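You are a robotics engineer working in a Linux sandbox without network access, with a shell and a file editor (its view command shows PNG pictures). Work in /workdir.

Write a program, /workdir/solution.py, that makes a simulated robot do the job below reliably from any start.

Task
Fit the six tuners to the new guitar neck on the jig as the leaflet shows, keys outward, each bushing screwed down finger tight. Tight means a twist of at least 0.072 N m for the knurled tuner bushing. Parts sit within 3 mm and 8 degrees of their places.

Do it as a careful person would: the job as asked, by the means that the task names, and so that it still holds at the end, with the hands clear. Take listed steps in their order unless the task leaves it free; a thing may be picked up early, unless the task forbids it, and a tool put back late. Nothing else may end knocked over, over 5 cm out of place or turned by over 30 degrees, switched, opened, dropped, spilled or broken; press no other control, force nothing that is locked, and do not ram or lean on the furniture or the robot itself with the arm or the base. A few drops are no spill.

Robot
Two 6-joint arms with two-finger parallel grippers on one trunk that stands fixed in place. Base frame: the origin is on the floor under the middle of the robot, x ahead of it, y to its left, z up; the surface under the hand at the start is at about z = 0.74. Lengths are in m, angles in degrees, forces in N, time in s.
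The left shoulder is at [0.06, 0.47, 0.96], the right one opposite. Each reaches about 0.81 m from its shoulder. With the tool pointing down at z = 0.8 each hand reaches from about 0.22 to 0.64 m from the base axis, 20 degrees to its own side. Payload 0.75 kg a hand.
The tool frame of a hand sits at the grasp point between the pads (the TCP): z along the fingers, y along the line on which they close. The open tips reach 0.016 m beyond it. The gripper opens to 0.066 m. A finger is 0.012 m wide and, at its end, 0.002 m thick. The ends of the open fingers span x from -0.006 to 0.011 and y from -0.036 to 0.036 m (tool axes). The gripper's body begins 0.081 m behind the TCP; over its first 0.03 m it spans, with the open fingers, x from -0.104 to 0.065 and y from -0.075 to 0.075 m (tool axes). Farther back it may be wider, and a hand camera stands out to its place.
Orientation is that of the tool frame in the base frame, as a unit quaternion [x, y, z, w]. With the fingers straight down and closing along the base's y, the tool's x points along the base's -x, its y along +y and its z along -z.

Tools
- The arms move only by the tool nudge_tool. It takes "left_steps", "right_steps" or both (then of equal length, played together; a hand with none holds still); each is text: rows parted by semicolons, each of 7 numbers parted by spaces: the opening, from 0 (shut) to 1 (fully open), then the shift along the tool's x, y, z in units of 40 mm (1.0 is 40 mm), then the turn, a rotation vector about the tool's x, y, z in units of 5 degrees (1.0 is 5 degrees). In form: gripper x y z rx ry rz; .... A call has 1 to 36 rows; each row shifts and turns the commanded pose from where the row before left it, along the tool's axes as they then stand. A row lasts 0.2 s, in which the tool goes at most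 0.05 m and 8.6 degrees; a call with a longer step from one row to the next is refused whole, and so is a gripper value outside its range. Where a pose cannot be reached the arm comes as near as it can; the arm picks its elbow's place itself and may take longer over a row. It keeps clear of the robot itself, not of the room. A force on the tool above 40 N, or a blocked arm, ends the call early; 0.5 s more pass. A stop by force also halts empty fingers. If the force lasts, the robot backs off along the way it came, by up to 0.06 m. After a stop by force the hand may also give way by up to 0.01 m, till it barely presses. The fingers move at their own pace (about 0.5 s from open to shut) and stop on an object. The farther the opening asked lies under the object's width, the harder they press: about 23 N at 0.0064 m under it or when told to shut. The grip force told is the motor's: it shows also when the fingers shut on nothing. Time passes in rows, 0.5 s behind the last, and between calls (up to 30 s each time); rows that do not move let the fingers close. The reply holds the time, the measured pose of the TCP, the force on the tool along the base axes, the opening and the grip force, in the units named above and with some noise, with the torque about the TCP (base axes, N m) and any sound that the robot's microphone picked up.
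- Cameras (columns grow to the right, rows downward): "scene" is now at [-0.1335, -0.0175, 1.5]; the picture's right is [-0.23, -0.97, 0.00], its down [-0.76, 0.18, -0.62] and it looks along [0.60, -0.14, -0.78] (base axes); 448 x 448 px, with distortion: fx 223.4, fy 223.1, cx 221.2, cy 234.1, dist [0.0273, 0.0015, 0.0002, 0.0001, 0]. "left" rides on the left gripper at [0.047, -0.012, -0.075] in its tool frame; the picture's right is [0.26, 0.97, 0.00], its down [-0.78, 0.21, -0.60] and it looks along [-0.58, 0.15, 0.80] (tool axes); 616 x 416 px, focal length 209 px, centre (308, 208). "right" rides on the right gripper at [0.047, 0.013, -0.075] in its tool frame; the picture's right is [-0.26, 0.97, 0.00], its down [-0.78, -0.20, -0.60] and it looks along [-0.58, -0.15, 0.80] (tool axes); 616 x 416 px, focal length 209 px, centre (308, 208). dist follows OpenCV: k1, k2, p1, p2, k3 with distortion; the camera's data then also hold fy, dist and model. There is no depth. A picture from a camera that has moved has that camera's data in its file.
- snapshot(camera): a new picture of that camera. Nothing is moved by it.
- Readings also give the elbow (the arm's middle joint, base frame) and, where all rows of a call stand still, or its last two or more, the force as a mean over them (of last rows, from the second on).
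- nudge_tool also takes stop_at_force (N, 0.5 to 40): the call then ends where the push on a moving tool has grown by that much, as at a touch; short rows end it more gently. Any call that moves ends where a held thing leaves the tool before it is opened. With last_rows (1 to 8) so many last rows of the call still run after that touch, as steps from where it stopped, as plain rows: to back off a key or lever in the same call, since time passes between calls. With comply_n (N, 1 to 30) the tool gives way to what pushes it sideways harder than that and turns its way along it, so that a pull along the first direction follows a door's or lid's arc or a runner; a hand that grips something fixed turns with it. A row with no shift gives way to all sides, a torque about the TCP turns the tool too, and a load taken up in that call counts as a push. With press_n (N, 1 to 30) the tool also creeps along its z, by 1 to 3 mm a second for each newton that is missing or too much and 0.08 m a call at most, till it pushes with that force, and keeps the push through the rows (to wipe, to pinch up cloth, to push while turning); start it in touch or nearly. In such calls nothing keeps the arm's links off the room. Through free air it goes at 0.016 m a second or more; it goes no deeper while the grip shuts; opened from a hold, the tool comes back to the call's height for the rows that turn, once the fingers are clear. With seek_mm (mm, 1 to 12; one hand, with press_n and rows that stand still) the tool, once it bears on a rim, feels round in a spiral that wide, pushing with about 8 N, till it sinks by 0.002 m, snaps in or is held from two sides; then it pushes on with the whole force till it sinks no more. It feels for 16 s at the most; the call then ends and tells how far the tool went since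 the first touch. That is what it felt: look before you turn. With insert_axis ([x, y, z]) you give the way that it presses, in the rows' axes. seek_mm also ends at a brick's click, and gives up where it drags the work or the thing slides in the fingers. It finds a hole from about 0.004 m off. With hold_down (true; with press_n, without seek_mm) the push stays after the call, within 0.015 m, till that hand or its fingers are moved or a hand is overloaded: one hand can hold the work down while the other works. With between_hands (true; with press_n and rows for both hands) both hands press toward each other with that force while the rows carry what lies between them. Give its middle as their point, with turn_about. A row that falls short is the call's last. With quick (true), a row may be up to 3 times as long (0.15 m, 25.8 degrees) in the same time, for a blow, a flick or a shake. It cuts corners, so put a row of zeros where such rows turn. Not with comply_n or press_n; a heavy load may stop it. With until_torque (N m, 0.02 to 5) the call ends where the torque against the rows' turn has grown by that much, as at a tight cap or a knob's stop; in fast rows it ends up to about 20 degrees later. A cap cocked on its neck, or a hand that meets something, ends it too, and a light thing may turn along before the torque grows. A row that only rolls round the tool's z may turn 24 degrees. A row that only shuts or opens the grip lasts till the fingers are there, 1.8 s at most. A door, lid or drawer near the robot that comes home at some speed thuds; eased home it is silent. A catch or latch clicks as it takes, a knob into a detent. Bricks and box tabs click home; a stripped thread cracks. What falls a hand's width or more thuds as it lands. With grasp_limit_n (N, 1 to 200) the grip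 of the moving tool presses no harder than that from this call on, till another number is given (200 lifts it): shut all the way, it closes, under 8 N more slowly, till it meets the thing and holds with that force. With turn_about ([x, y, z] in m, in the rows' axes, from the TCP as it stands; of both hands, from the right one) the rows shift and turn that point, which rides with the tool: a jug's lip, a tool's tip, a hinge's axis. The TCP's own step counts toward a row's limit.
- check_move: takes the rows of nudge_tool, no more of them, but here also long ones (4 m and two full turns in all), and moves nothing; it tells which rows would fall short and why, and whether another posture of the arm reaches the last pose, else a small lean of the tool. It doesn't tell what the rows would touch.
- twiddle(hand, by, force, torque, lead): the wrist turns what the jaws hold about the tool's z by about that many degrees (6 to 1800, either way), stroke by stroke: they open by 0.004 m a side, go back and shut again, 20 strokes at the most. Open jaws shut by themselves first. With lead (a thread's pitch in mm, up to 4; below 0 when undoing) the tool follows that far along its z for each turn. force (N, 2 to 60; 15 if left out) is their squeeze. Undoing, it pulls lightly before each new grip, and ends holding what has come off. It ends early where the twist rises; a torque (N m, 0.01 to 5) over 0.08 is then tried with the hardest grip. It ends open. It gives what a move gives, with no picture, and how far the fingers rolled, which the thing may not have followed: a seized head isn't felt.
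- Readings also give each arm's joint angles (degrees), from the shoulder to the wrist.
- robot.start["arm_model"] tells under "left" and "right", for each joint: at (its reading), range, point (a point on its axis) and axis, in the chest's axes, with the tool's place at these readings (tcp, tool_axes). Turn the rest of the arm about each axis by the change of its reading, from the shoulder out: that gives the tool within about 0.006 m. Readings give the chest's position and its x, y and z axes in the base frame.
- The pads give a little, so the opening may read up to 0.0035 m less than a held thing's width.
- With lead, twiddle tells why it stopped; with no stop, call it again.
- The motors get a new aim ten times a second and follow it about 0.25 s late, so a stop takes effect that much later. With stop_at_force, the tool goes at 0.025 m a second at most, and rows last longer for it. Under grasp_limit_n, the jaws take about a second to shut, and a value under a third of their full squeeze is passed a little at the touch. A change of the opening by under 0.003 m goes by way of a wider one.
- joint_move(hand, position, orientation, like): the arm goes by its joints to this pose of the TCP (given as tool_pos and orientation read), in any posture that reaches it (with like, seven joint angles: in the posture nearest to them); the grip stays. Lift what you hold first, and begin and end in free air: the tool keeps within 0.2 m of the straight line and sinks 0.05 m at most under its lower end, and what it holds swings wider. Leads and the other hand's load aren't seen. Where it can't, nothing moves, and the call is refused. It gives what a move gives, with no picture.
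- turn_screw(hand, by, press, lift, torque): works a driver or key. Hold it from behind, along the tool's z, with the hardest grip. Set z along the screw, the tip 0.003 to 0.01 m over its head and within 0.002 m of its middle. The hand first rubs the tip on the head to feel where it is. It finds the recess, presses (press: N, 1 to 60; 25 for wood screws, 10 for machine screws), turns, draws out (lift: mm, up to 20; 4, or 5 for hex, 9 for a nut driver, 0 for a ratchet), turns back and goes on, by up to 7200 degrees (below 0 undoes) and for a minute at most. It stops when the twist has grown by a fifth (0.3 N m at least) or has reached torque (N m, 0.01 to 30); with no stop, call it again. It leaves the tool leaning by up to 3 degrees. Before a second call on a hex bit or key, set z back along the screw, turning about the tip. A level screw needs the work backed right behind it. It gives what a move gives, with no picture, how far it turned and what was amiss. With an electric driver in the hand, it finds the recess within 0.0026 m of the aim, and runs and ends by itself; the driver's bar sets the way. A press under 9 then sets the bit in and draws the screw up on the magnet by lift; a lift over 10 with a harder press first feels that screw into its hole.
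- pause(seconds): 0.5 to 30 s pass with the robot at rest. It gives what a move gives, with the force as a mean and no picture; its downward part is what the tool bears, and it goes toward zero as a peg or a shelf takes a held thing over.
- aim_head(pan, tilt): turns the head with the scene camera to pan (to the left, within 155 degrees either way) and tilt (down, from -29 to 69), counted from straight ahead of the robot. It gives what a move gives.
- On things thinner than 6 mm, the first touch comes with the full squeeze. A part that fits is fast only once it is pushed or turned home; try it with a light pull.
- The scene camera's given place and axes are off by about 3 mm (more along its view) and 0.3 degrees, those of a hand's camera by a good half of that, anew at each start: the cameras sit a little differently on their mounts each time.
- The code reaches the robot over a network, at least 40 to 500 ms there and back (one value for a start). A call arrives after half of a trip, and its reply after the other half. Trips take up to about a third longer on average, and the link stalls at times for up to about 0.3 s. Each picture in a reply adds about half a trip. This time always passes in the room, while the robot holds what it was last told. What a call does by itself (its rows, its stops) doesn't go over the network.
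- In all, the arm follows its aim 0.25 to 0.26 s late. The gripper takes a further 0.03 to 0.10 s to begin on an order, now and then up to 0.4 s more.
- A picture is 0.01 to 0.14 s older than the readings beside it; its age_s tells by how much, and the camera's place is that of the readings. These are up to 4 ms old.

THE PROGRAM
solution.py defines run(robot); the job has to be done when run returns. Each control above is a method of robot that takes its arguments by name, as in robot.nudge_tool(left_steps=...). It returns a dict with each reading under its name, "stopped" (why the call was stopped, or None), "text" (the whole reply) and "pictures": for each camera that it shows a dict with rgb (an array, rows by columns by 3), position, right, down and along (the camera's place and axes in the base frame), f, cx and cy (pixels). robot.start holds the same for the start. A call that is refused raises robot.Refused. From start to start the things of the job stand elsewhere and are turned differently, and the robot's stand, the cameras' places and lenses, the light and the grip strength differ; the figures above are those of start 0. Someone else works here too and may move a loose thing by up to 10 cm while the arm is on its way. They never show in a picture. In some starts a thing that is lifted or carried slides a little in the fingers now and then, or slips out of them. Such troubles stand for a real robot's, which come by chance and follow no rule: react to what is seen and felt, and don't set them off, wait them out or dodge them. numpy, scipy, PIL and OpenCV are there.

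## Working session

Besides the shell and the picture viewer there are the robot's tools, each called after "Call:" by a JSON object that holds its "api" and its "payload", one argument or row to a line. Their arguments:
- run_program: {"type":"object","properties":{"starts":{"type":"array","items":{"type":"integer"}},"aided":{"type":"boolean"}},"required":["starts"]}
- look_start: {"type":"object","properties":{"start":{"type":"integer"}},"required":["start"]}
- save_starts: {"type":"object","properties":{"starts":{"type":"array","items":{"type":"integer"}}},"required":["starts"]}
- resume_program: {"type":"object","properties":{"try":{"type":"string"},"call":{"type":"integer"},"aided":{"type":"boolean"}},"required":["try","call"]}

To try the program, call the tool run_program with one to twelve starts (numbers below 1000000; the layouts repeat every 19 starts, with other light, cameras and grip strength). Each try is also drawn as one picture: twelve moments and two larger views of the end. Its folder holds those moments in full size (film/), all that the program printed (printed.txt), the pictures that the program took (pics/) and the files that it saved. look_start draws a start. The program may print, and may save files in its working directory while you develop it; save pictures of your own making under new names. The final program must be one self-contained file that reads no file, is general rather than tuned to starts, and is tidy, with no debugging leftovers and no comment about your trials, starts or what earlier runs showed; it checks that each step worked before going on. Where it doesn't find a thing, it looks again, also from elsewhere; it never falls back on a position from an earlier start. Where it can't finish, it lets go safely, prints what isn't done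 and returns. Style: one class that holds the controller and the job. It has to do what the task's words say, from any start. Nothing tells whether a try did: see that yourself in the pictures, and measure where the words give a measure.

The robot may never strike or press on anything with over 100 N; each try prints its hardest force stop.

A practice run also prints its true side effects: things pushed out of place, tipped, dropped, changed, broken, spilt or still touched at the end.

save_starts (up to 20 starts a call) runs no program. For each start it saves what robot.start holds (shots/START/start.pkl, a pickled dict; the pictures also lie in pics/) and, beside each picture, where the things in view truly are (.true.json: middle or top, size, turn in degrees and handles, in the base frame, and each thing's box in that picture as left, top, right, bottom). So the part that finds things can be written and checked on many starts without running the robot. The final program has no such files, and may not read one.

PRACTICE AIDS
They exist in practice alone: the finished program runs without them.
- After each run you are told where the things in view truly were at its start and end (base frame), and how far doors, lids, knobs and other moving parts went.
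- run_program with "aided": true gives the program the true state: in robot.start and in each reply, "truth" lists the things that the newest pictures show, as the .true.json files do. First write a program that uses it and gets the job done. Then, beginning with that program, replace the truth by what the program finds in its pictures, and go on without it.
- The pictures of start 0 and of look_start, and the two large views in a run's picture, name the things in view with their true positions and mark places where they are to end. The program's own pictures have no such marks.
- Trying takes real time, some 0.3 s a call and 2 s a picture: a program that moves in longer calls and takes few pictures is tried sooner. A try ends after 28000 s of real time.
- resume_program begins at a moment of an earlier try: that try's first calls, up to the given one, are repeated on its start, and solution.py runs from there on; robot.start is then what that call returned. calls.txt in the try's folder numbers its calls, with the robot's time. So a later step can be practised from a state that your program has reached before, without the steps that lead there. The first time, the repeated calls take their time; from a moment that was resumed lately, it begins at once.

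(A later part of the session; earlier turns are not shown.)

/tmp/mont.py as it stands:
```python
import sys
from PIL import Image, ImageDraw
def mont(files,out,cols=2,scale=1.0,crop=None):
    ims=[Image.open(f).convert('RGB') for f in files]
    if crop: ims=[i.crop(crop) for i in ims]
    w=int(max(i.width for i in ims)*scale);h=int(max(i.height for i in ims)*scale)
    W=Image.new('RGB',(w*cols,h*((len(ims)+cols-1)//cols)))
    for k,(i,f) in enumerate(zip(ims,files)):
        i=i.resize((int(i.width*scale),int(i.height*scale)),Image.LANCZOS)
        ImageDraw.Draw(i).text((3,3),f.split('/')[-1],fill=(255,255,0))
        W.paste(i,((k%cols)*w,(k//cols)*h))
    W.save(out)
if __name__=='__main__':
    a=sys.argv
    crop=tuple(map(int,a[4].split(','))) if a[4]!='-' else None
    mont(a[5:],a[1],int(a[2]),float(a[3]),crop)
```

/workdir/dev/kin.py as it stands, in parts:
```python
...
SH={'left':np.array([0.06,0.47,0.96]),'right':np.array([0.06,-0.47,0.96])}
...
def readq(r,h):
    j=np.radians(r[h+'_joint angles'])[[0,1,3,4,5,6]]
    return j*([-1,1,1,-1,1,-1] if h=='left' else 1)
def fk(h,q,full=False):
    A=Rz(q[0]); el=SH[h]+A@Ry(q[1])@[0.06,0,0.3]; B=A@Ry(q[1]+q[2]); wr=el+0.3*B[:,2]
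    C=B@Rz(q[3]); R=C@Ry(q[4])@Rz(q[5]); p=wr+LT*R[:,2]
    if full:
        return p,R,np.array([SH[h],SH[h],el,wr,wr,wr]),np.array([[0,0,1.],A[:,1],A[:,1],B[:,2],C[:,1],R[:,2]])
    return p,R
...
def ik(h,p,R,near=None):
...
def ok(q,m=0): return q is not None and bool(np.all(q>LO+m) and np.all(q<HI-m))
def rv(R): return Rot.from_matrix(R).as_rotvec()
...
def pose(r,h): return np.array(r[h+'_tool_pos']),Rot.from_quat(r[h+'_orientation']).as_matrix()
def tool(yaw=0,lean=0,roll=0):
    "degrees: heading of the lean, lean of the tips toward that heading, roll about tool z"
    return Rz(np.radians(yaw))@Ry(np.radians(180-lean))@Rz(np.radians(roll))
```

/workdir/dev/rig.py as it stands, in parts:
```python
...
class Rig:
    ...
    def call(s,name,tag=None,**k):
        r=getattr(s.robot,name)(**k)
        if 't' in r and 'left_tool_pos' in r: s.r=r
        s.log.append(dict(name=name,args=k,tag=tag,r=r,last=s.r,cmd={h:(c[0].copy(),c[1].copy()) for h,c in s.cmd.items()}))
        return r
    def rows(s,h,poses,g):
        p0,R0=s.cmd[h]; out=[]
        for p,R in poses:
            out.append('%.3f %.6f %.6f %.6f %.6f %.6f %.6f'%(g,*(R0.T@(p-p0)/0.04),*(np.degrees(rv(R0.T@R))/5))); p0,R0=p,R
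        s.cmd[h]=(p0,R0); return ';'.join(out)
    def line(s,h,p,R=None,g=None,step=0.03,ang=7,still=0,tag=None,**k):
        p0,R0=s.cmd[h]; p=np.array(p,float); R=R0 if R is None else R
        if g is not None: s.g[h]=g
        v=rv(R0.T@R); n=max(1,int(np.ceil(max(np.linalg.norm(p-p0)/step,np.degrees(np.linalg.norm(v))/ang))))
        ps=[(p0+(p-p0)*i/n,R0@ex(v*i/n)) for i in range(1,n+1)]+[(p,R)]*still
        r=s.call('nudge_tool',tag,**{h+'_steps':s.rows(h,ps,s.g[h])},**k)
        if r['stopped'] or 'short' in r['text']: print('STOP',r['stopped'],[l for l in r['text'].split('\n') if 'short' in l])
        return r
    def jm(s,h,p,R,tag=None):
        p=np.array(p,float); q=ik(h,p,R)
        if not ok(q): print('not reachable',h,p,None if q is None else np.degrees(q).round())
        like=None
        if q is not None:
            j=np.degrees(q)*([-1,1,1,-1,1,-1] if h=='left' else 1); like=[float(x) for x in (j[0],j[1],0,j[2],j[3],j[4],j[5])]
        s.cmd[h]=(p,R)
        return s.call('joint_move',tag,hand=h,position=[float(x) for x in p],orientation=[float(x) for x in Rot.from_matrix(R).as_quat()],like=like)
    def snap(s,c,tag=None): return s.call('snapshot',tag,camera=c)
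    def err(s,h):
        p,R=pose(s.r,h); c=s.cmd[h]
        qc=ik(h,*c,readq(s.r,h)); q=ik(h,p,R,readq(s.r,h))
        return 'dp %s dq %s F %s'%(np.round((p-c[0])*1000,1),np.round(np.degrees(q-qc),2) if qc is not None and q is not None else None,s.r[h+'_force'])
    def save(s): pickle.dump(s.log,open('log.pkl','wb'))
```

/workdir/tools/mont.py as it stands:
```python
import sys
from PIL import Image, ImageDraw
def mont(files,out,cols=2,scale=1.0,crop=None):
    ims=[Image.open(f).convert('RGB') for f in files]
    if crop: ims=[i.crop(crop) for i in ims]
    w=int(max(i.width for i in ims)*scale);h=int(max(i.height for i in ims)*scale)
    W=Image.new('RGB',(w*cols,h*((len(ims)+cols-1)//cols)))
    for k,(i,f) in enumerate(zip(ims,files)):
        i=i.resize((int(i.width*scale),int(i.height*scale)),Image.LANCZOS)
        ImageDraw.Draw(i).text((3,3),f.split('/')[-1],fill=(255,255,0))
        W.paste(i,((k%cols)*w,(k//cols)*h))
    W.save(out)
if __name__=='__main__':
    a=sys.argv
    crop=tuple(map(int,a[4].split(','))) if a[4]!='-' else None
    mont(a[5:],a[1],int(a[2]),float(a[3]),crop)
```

Call:
{"api": "run_program", "payload": {
  "starts": [0],
  "aided": true
}}

```text
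start 0: the program ran to its end; ended at 48 s after 43 calls; force stops 0; side effects: none; picture: runs/003_start0/film.png
truly, at the start (base frame, m): machine head tuner middle [0.489, 0.169, 0.772], turned 178.0 degrees; machine head tuner middle [0.64, 0.23, 0.76], turned -125.0 degrees; machine head tuner middle [0.295, -0.042, 0.76], turned 162.0 degrees; machine head tuner middle [0.413, 0.078, 0.772], turned -175.0 degrees; machine head tuner middle [0.469, -0.096, 0.76], turned -177.0 degrees; machine head tuner middle [0.305, 0.087, 0.76], turned -148.0 degrees; new guitar neck middle [0.391, -0.296, 0.781], turned -91.0 degrees; knurled tuner bushing middle [0.34, 0.263, 0.747], turned 8.0 degrees; knurled tuner bushing middle [0.391, 0.304, 0.748], turned -148.0 degrees; knurled tuner bushing middle [0.435, 0.238, 0.76], turned -23.0 degrees; knurled tuner bushing middle [0.319, 0.179, 0.748], turned -39.0 degrees; knurled tuner bushing middle [0.502, 0.285, 0.748], turned -179.0 degrees; knurled tuner bushing middle [0.449, 0.177, 0.76], turned 36.0 degrees; tuner board middle [0.475, 0.165, 0.749], turned -90.0 degrees; neck board middle [0.391, -0.319, 0.756], turned -91.0 degrees; tuner jig middle [0.545, -0.275, 0.759], turned -90.0 degrees
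truly, at the end (base frame, m): machine head tuner middle [0.489, 0.169, 0.772], turned 178.0 degrees; machine head tuner middle [0.64, 0.23, 0.76], turned -125.0 degrees; machine head tuner middle [0.295, -0.042, 0.76], turned 162.0 degrees; machine head tuner middle [0.413, 0.078, 0.772], turned -175.0 degrees; machine head tuner middle [0.469, -0.096, 0.76], turned -177.0 degrees; machine head tuner middle [0.305, 0.087, 0.76], turned -148.0 degrees; new guitar neck middle [0.391, -0.296, 0.781], turned -91.0 degrees; knurled tuner bushing middle [0.34, 0.263, 0.747], turned 8.0 degrees; knurled tuner bushing middle [0.391, 0.304, 0.748], turned -148.0 degrees; knurled tuner bushing middle [0.435, 0.238, 0.76], turned -23.0 degrees; knurled tuner bushing middle [0.319, 0.179, 0.748], turned -39.0 degrees; knurled tuner bushing middle [0.502, 0.285, 0.748], turned -179.0 degrees; knurled tuner bushing middle [0.449, 0.177, 0.76], turned 36.0 degrees; tuner jig middle [0.565, -0.272, 0.759], turned -85.0 degrees; neck board middle [0.391, -0.319, 0.756], turned -91.0 degrees; blue mini plug middle [0.724, -0.538, 0.745], turned 90.0 degrees

[0.3, -0.5, 0.86] dp [-3.4  2.2 -3. ] dq [ 0.43  0.5   0.24 -0.    0.29  0.77] F [8.9, -0.6, -2.9] 24.1
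[0.6, -0.22, 0.95] dp [ -2.6  -3.2 -10.4] dq [-0.3   0.57  0.37  0.97  0.75 -0.89] F [-9.8, -5.4, 1.9] 27.9
dp [-1.   1.8 -3.1] dq [ 0.29  0.49 -0.12 -0.08 -0.01  0.35] F [1.6, 0.6, 5.2]
STOP stopped in row 2 (right hand): the force on the tool changed by as much as was asked; the commanded pose now lies on the row's line, as far along as the tool got []
t: 35.0
left_tool_pos: [0.299, 0.4004, 0.9958]
left_orientation: [-0.001, 1.0, 0.002, -0.008]
left_force: [4.5, -2.2, 2.5]
left_ft_torque: [0.07, 0.29, 0.02]
left_width: 0.0663
left_finger_force: 0.0
left_joint angles: [16.2, -18.7, 0.0, 121.8, 0.1, 77.9, 16.3]
left_elbow: [0.0213, 0.4807, 1.2638]
right_tool_pos: [0.4682, -0.3984, 0.7561]
right_orientation: [0.0, 1.0, -0.002, -0.006]
right_force: [-1.8, 0.1, -0.3]
right_ft_torque: [0.13, -0.33, -0.03]
right_width: 0.0
right_finger_force: 17.6
right_joint angles: [10.0, 33.4, 0.0, 104.3, 0.0, 43.1, 10.0]
right_elbow: [0.2702, -0.4333, 1.1813]
right joints allow a turn about the tool's z of: [160.0, -180.0]
chest position: [0.0001, 0.0001, 0.96]
chest axes: [[1.0, 0.0, 0.0], [0.0, 1.0, 0.0], [0.0, 0.0, 1.0]]
head pan, tilt: [-15.0, 45.1]
stopped in row 2 (right hand): the force on the tool changed by as much as was asked; the commanded pose now lies on the row's line, as far along as the tool got
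dp [-1.8  1.6 11.1] dq [ 0.31 -1.43 -0.19 -0.16  2.34  0.43] F [-1.8, 0.1, -0.3]
dp [-1.9  1.6 11.1] dq [ 0.31 -1.45 -0.17 -0.16  2.33  0.43] F [4.8, 0.8, -0.5]
dp [-5.8  0.8 12.8] dq [ 0.26 -1.67 -0.17 -0.03  3.7   0.28] F [5.7, 1.7, -7.5]
[0.4692, -0.3991, 0.7617] [-5.8, -0.4, -1.5] None [([0.545, -0.275, 0.759], -90.0)]
[0.4765, -0.3989, 0.7666] [-10.1, -1.4, 2.5] None [([0.545, -0.275, 0.759], -90.0)]
[0.4824, -0.3997, 0.767] [-10.4, -1.3, 3.0] None [([0.545, -0.275, 0.759], -90.0)]
[0.4885, -0.4014, 0.7662] [-10.2, -1.4, 2.9] None [([0.545, -0.275, 0.759], -90.0)]
[0.4893, -0.4011, 0.7651] [-17.2, -2.4, 5.8] None [([0.545, -0.275, 0.759], -90.0)]
[0.4945, -0.4007, 0.7651] [-17.7, -2.0, 5.6] None [([0.549, -0.274, 0.759], -89.0)]
[0.501, -0.4007, 0.7648] [-17.0, -1.5, 5.1] None [([0.553, -0.274, 0.759], -88.0)]
[0.5067, -0.4004, 0.7647] [-18.4, -1.8, 6.5] None [([0.557, -0.274, 0.759], -87.0)]
[0.5129, -0.4003, 0.7649] [-18.0, -3.1, 6.9] None [([0.561, -0.273, 0.759], -86.0)]
[0.5189, -0.3998, 0.7649] [-18.7, -2.7, 7.8] None [([0.565, -0.272, 0.759], -85.0)]
```

```bash
cd /workdir; D=$(ls -d runs/* | tail -1); echo $D; grep -v -E "^(left|right|chest|head)" $D/printed.txt | cut -c1-220; ls $D/pics/*.png
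```

```text
runs/003_start0
dp [-0.2 -0.2 -3.6] dq [-0.06  0.94 -0.1   0.01  0.35 -0.18] F [8.3, -3.0, 3.2]
t: 1.6
[0.5, -0.08, 0.9] dp [-3.6 -4.1 -9.3] dq [-0.13  0.23  1.12  0.22 -0.02  0.01] F [-8.4, -7.7, 1.4] 3.1
[0.53, -0.06, 0.8] dp [-4.2  0.1 -6. ] dq [ 0.37  0.39  0.22 -0.62  0.26  0.77] F [0.0, 0.6, 3.6] 4.8
[0.53, -0.06, 0.9] dp [ -6.   -3.5 -29.1] dq [ 0.24  2.1   1.01 -0.54 -0.19  0.55] F [0.7, 2.5, -6.8] 6.5
[0.39, -0.07, 0.86] dp [ 0.  -0.3 -7.2] dq [ 0.04  1.13 -0.61 -0.17  0.39 -0.36] F [2.8, 5.3, -0.1] 9.1
[0.39, -0.07, 0.9] dp [ -3.9  -5.7 -23.5] dq [ 0.02  1.83  1.4  -0.25 -0.6  -0.14] F [2.0, 3.0, -7.9] 10.3
[0.42, -0.3, 0.9] dp [ -2.   -0.7 -11.1] dq [-0.05  1.69 -0.16  0.27  0.32 -0.16] F [10.8, 5.7, -1.5] 12.8
[0.42, -0.55, 0.88] dp [-4.1  0.9 -4.3] dq [ 0.02  0.46  0.21 -0.14  0.63  0.  ] F [-8.5, 2.4, 1.5] 15.6
[0.54, -0.55, 0.84] dp [-5.2  0.3 -8.7] dq [-0.11  0.39  1.16  0.11 -0.73 -0.04] F [-13.0, 1.1, 0.5] 17.4
[0.54, -0.5, 0.84] dp [ -4.1  -0.7 -11.9] dq [-0.12  1.35  0.14  0.01  0.07 -0.1 ] F [7.0, -0.5, -1.9] 20.8
[0.3, -0.5, 0.86] dp [-3.4  2.2 -3. ] dq [ 0.43  0.5   0.24 -0.    0.29  0.77] F [8.9, -0.6, -2.9] 24.1
[0.6, -0.22, 0.95] dp [ -2.6  -3.2 -10.4] dq [-0.3   0.57  0.37  0.97  0.75 -0.89] F [-9.8, -5.4, 1.9] 27.9
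dp [-1.   1.8 -3.1] dq [ 0.29  0.49 -0.12 -0.08 -0.01  0.35] F [1.6, 0.6, 5.2]
STOP stopped in row 2 (right hand): the force on the tool changed by as much as was asked; the commanded pose now lies on the row's line, as far along as the tool got []
t: 35.0
stopped in row 2 (right hand): the force on the tool changed by as much as was asked; the commanded pose now lies on the row's line, as far along as the tool got
dp [-1.8  1.6 11.1] dq [ 0.31 -1.43 -0.19 -0.16  2.34  0.43] F [-1.8, 0.1, -0.3]
dp [-1.9  1.6 11.1] dq [ 0.31 -1.45 -0.17 -0.16  2.33  0.43] F [4.8, 0.8, -0.5]
dp [-5.8  0.8 12.8] dq [ 0.26 -1.67 -0.17 -0.03  3.7   0.28] F [5.7, 1.7, -7.5]
[0.4692, -0.3991, 0.7617] [-5.8, -0.4, -1.5] None [([0.545, -0.275, 0.759], -90.0)]
[0.4765, -0.3989, 0.7666] [-10.1, -1.4, 2.5] None [([0.545, -0.275, 0.759], -90.0)]
[0.4824, -0.3997, 0.767] [-10.4, -1.3, 3.0] None [([0.545, -0.275, 0.759], -90.0)]
[0.4885, -0.4014, 0.7662] [-10.2, -1.4, 2.9] None [([0.545, -0.275, 0.759], -90.0)]
[0.4893, -0.4011, 0.7651] [-17.2, -2.4, 5.8] None [([0.545, -0.275, 0.759], -90.0)]
[0.4945, -0.4007, 0.7651] [-17.7, -2.0, 5.6] None [([0.549, -0.274, 0.759], -89.0)]
[0.501, -0.4007, 0.7648] [-17.0, -1.5, 5.1] None [([0.553, -0.274, 0.759], -88.0)]
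[0.5067, -0.4004, 0.7647] [-18.4, -1.8, 6.5] None [([0.557, -0.274, 0.759], -87.0)]
[0.5129, -0.4003, 0.7649] [-18.0, -3.1, 6.9] None [([0.561, -0.273, 0.759], -86.0)]
[0.5189, -0.3998, 0.7649] [-18.7, -2.7, 7.8] None [([0.565, -0.272, 0.759], -85.0)]
runs/003_start0/pics/000_left.png
runs/003_start0/pics/000_right.png
runs/003_start0/pics/000_scene.png
runs/003_start0/pics/003_right.png
runs/003_start0/pics/005_right.png
runs/003_start0/pics/008_right.png
runs/003_start0/pics/010_right.png
runs/003_start0/pics/012_right.png
runs/003_start0/pics/015_right.png
runs/003_start0/pics/017_right.png
runs/003_start0/pics/019_right.png
runs/003_start0/pics/022_right.png
runs/003_start0/pics/024_right.png
runs/003_start0/pics/027_right.png
runs/003_start0/pics/029_scene.png
runs/003_start0/pics/034_right.png
runs/003_start0/pics/049_right.png
```

```bash
cd /workdir; P=runs/003_start0/pics; python3 tools/mont.py /tmp/m.png 3 1.05 - $P/003_right.png $P/005_right.png $P/010_right.png $P/015_right.png $P/017_right.png $P/019_right.png $P/022_right.png $P/024_right.png $P/027_right.png
```

```text
(no output)
```

View /tmp/m.png

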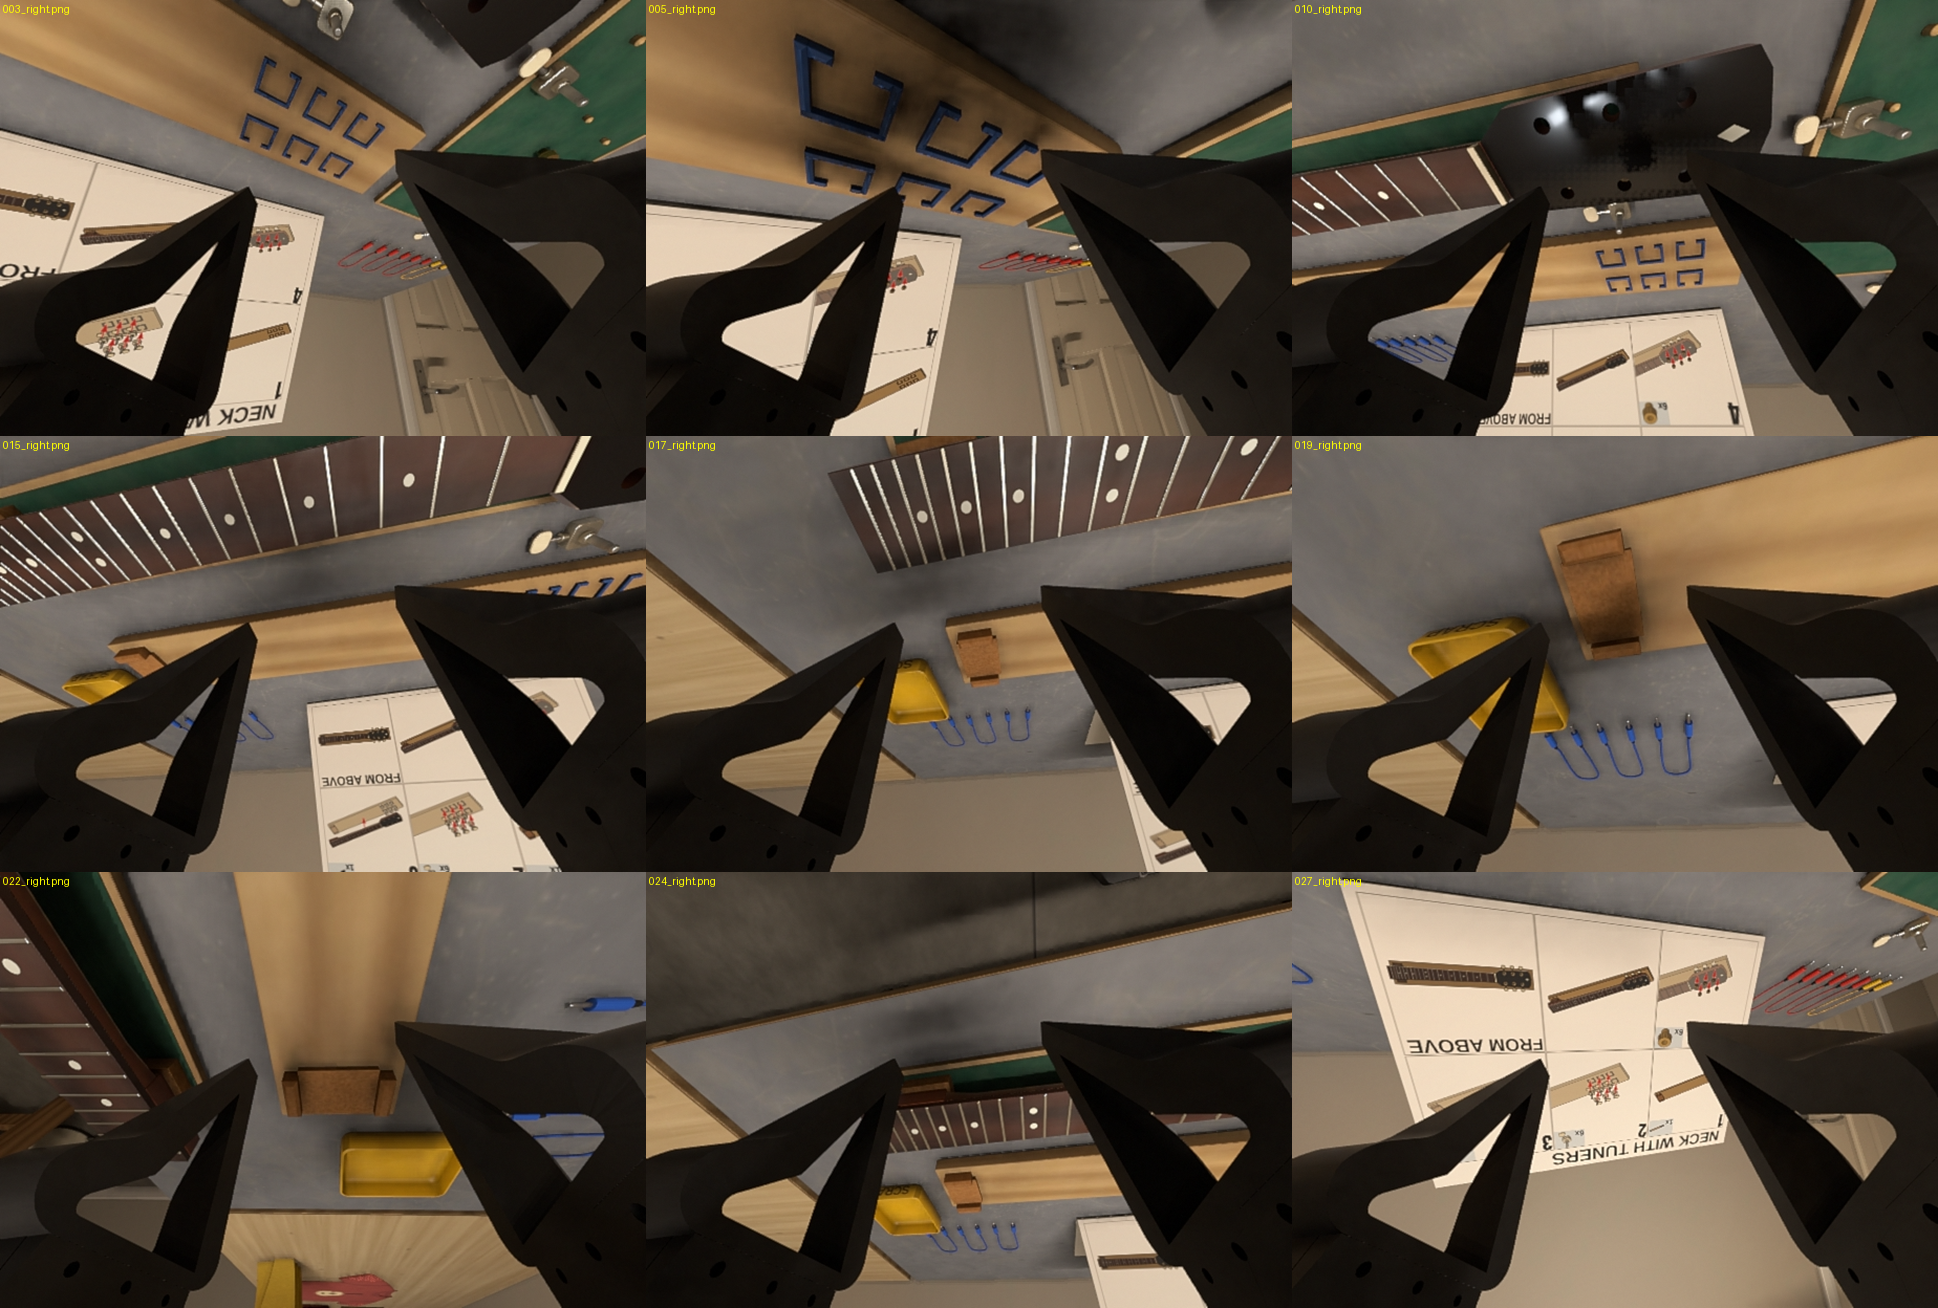

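View /workdir/runs/003_start0/film.png

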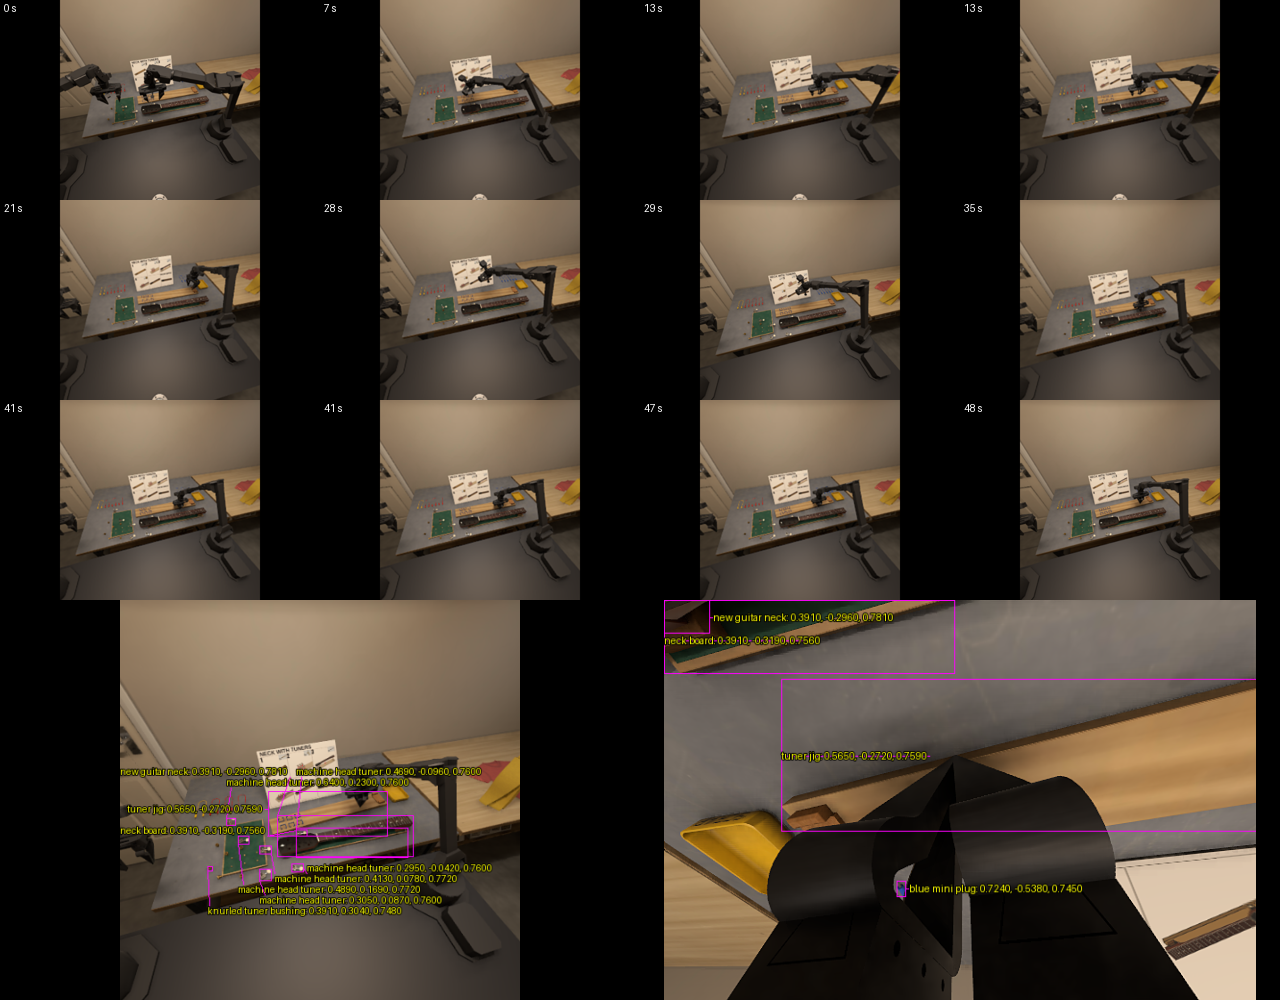

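```bash
cd /workdir
cat >> dev/rig.py <<'E'
    def jline(s,h,q1,g=None,still=1,tag=None,**k):
        q0=ik(h,*s.cmd[h],readq(s.r,h))
        if g is not None: s.g[h]=g
        n=1
        while True:
            ps=[fk(h,q0+(q1-q0)*i/n) for i in range(n+1)]
            if all(np.linalg.norm(a[0]-b[0])<0.045 and np.linalg.norm(rv(a[1].T@b[1]))<np.radians(8.3) for a,b in zip(ps,ps[1:])): break
            n+=1
        ps=ps[1:]+[ps[-1]]*still
        for i in range(0,len(ps),36):
            r=s.call('nudge_tool',tag,**{h+'_steps':s.rows(h,ps[i:i+36],s.g[h])},**k)
            if r['stopped'] or 'short' in r['text']:
                print('STOP',r['stopped'],[l for l in r['text'].split('\n') if 'short' in l]); s.jm(h,*fk(h,q1)); break
        return s.r
E
cat > solution.py <<'E'
import sys; sys.path.insert(0,'/workdir/dev')
from rig import *
np.set_printoptions(precision=2,suppress=True,linewidth=200)
def run(robot):
    g=Rig(robot)
    try: job(g)
    finally: g.save()
def job(g):
    T={t['name']:np.array(t['centre']) for t in g.r['truth']}
    B=T['tuner board']; J=B+[0.07,-0.205,0]
    rng=np.random.default_rng(int(g.r['left_tool_pos'][0]*1e4))
    park={'left':([0.30,0.50,1.0],tool(0)),'right':([0.30,-0.50,1.0],tool(0))}
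    for h in park: g.jm(h,*park[h])
    g.snap('scene')
    for h,tgts,n in (('left',[B,J,B],36),('right',[J],20)):
        pic=g.robot.start['pictures'][h]; p0,R0=pose(g.robot.start,h)
        cp=R0.T@(pic['position']-p0); cR=R0.T@np.array([pic['right'],pic['down'],pic['along']]).T
        for i in range(n):
            tg=tgts[i*len(tgts)//n]
            q0=ik(h,*g.cmd[h],readq(g.r,h))
            for k in range(100000):
                p=tg+[rng.uniform(-.2,.08),rng.uniform(-.2,.2),rng.uniform(.09,.22)]
                hd=np.degrees(np.arctan2(p[1]-SH[h][1],p[0]-SH[h][0]))
                R=tool(hd+rng.normal()*25,rng.uniform(-20,45),rng.uniform(-130,130))
                if R[2,2]>-0.7 or p[0]>J[0]+0.02: continue
                if min((p+R@[x,y,-.081])[2] for x in(-.104,.065) for y in (-.075,.075))<0.83: continue
                if max((p+R@[x,y,-.081])[0] for x in(-.104,.065) for y in (-.075,.075))>J[0]+0.08: continue
                c=cR.T@(R.T@(tg-p)-cp)
                u,v=308+209*c[0]/c[2],208+209*c[1]/c[2]
                if c[2]<0 or not(170<u<450 and 70<v<140): continue
                q=ik(h,p,R)
                if not ok(q,0.08) or q[2]<0.45 or abs(q[4])<0.3 or abs(q[3])>1.3 or abs(q[5]-q0[5])>2.0: continue
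                break
            g.jline(h,q,still=2); print(h,i,np.degrees(q).round(),g.err(h)); g.snap(h)
        g.jm(h,*park[h])
E
```

```text
(no output)
```

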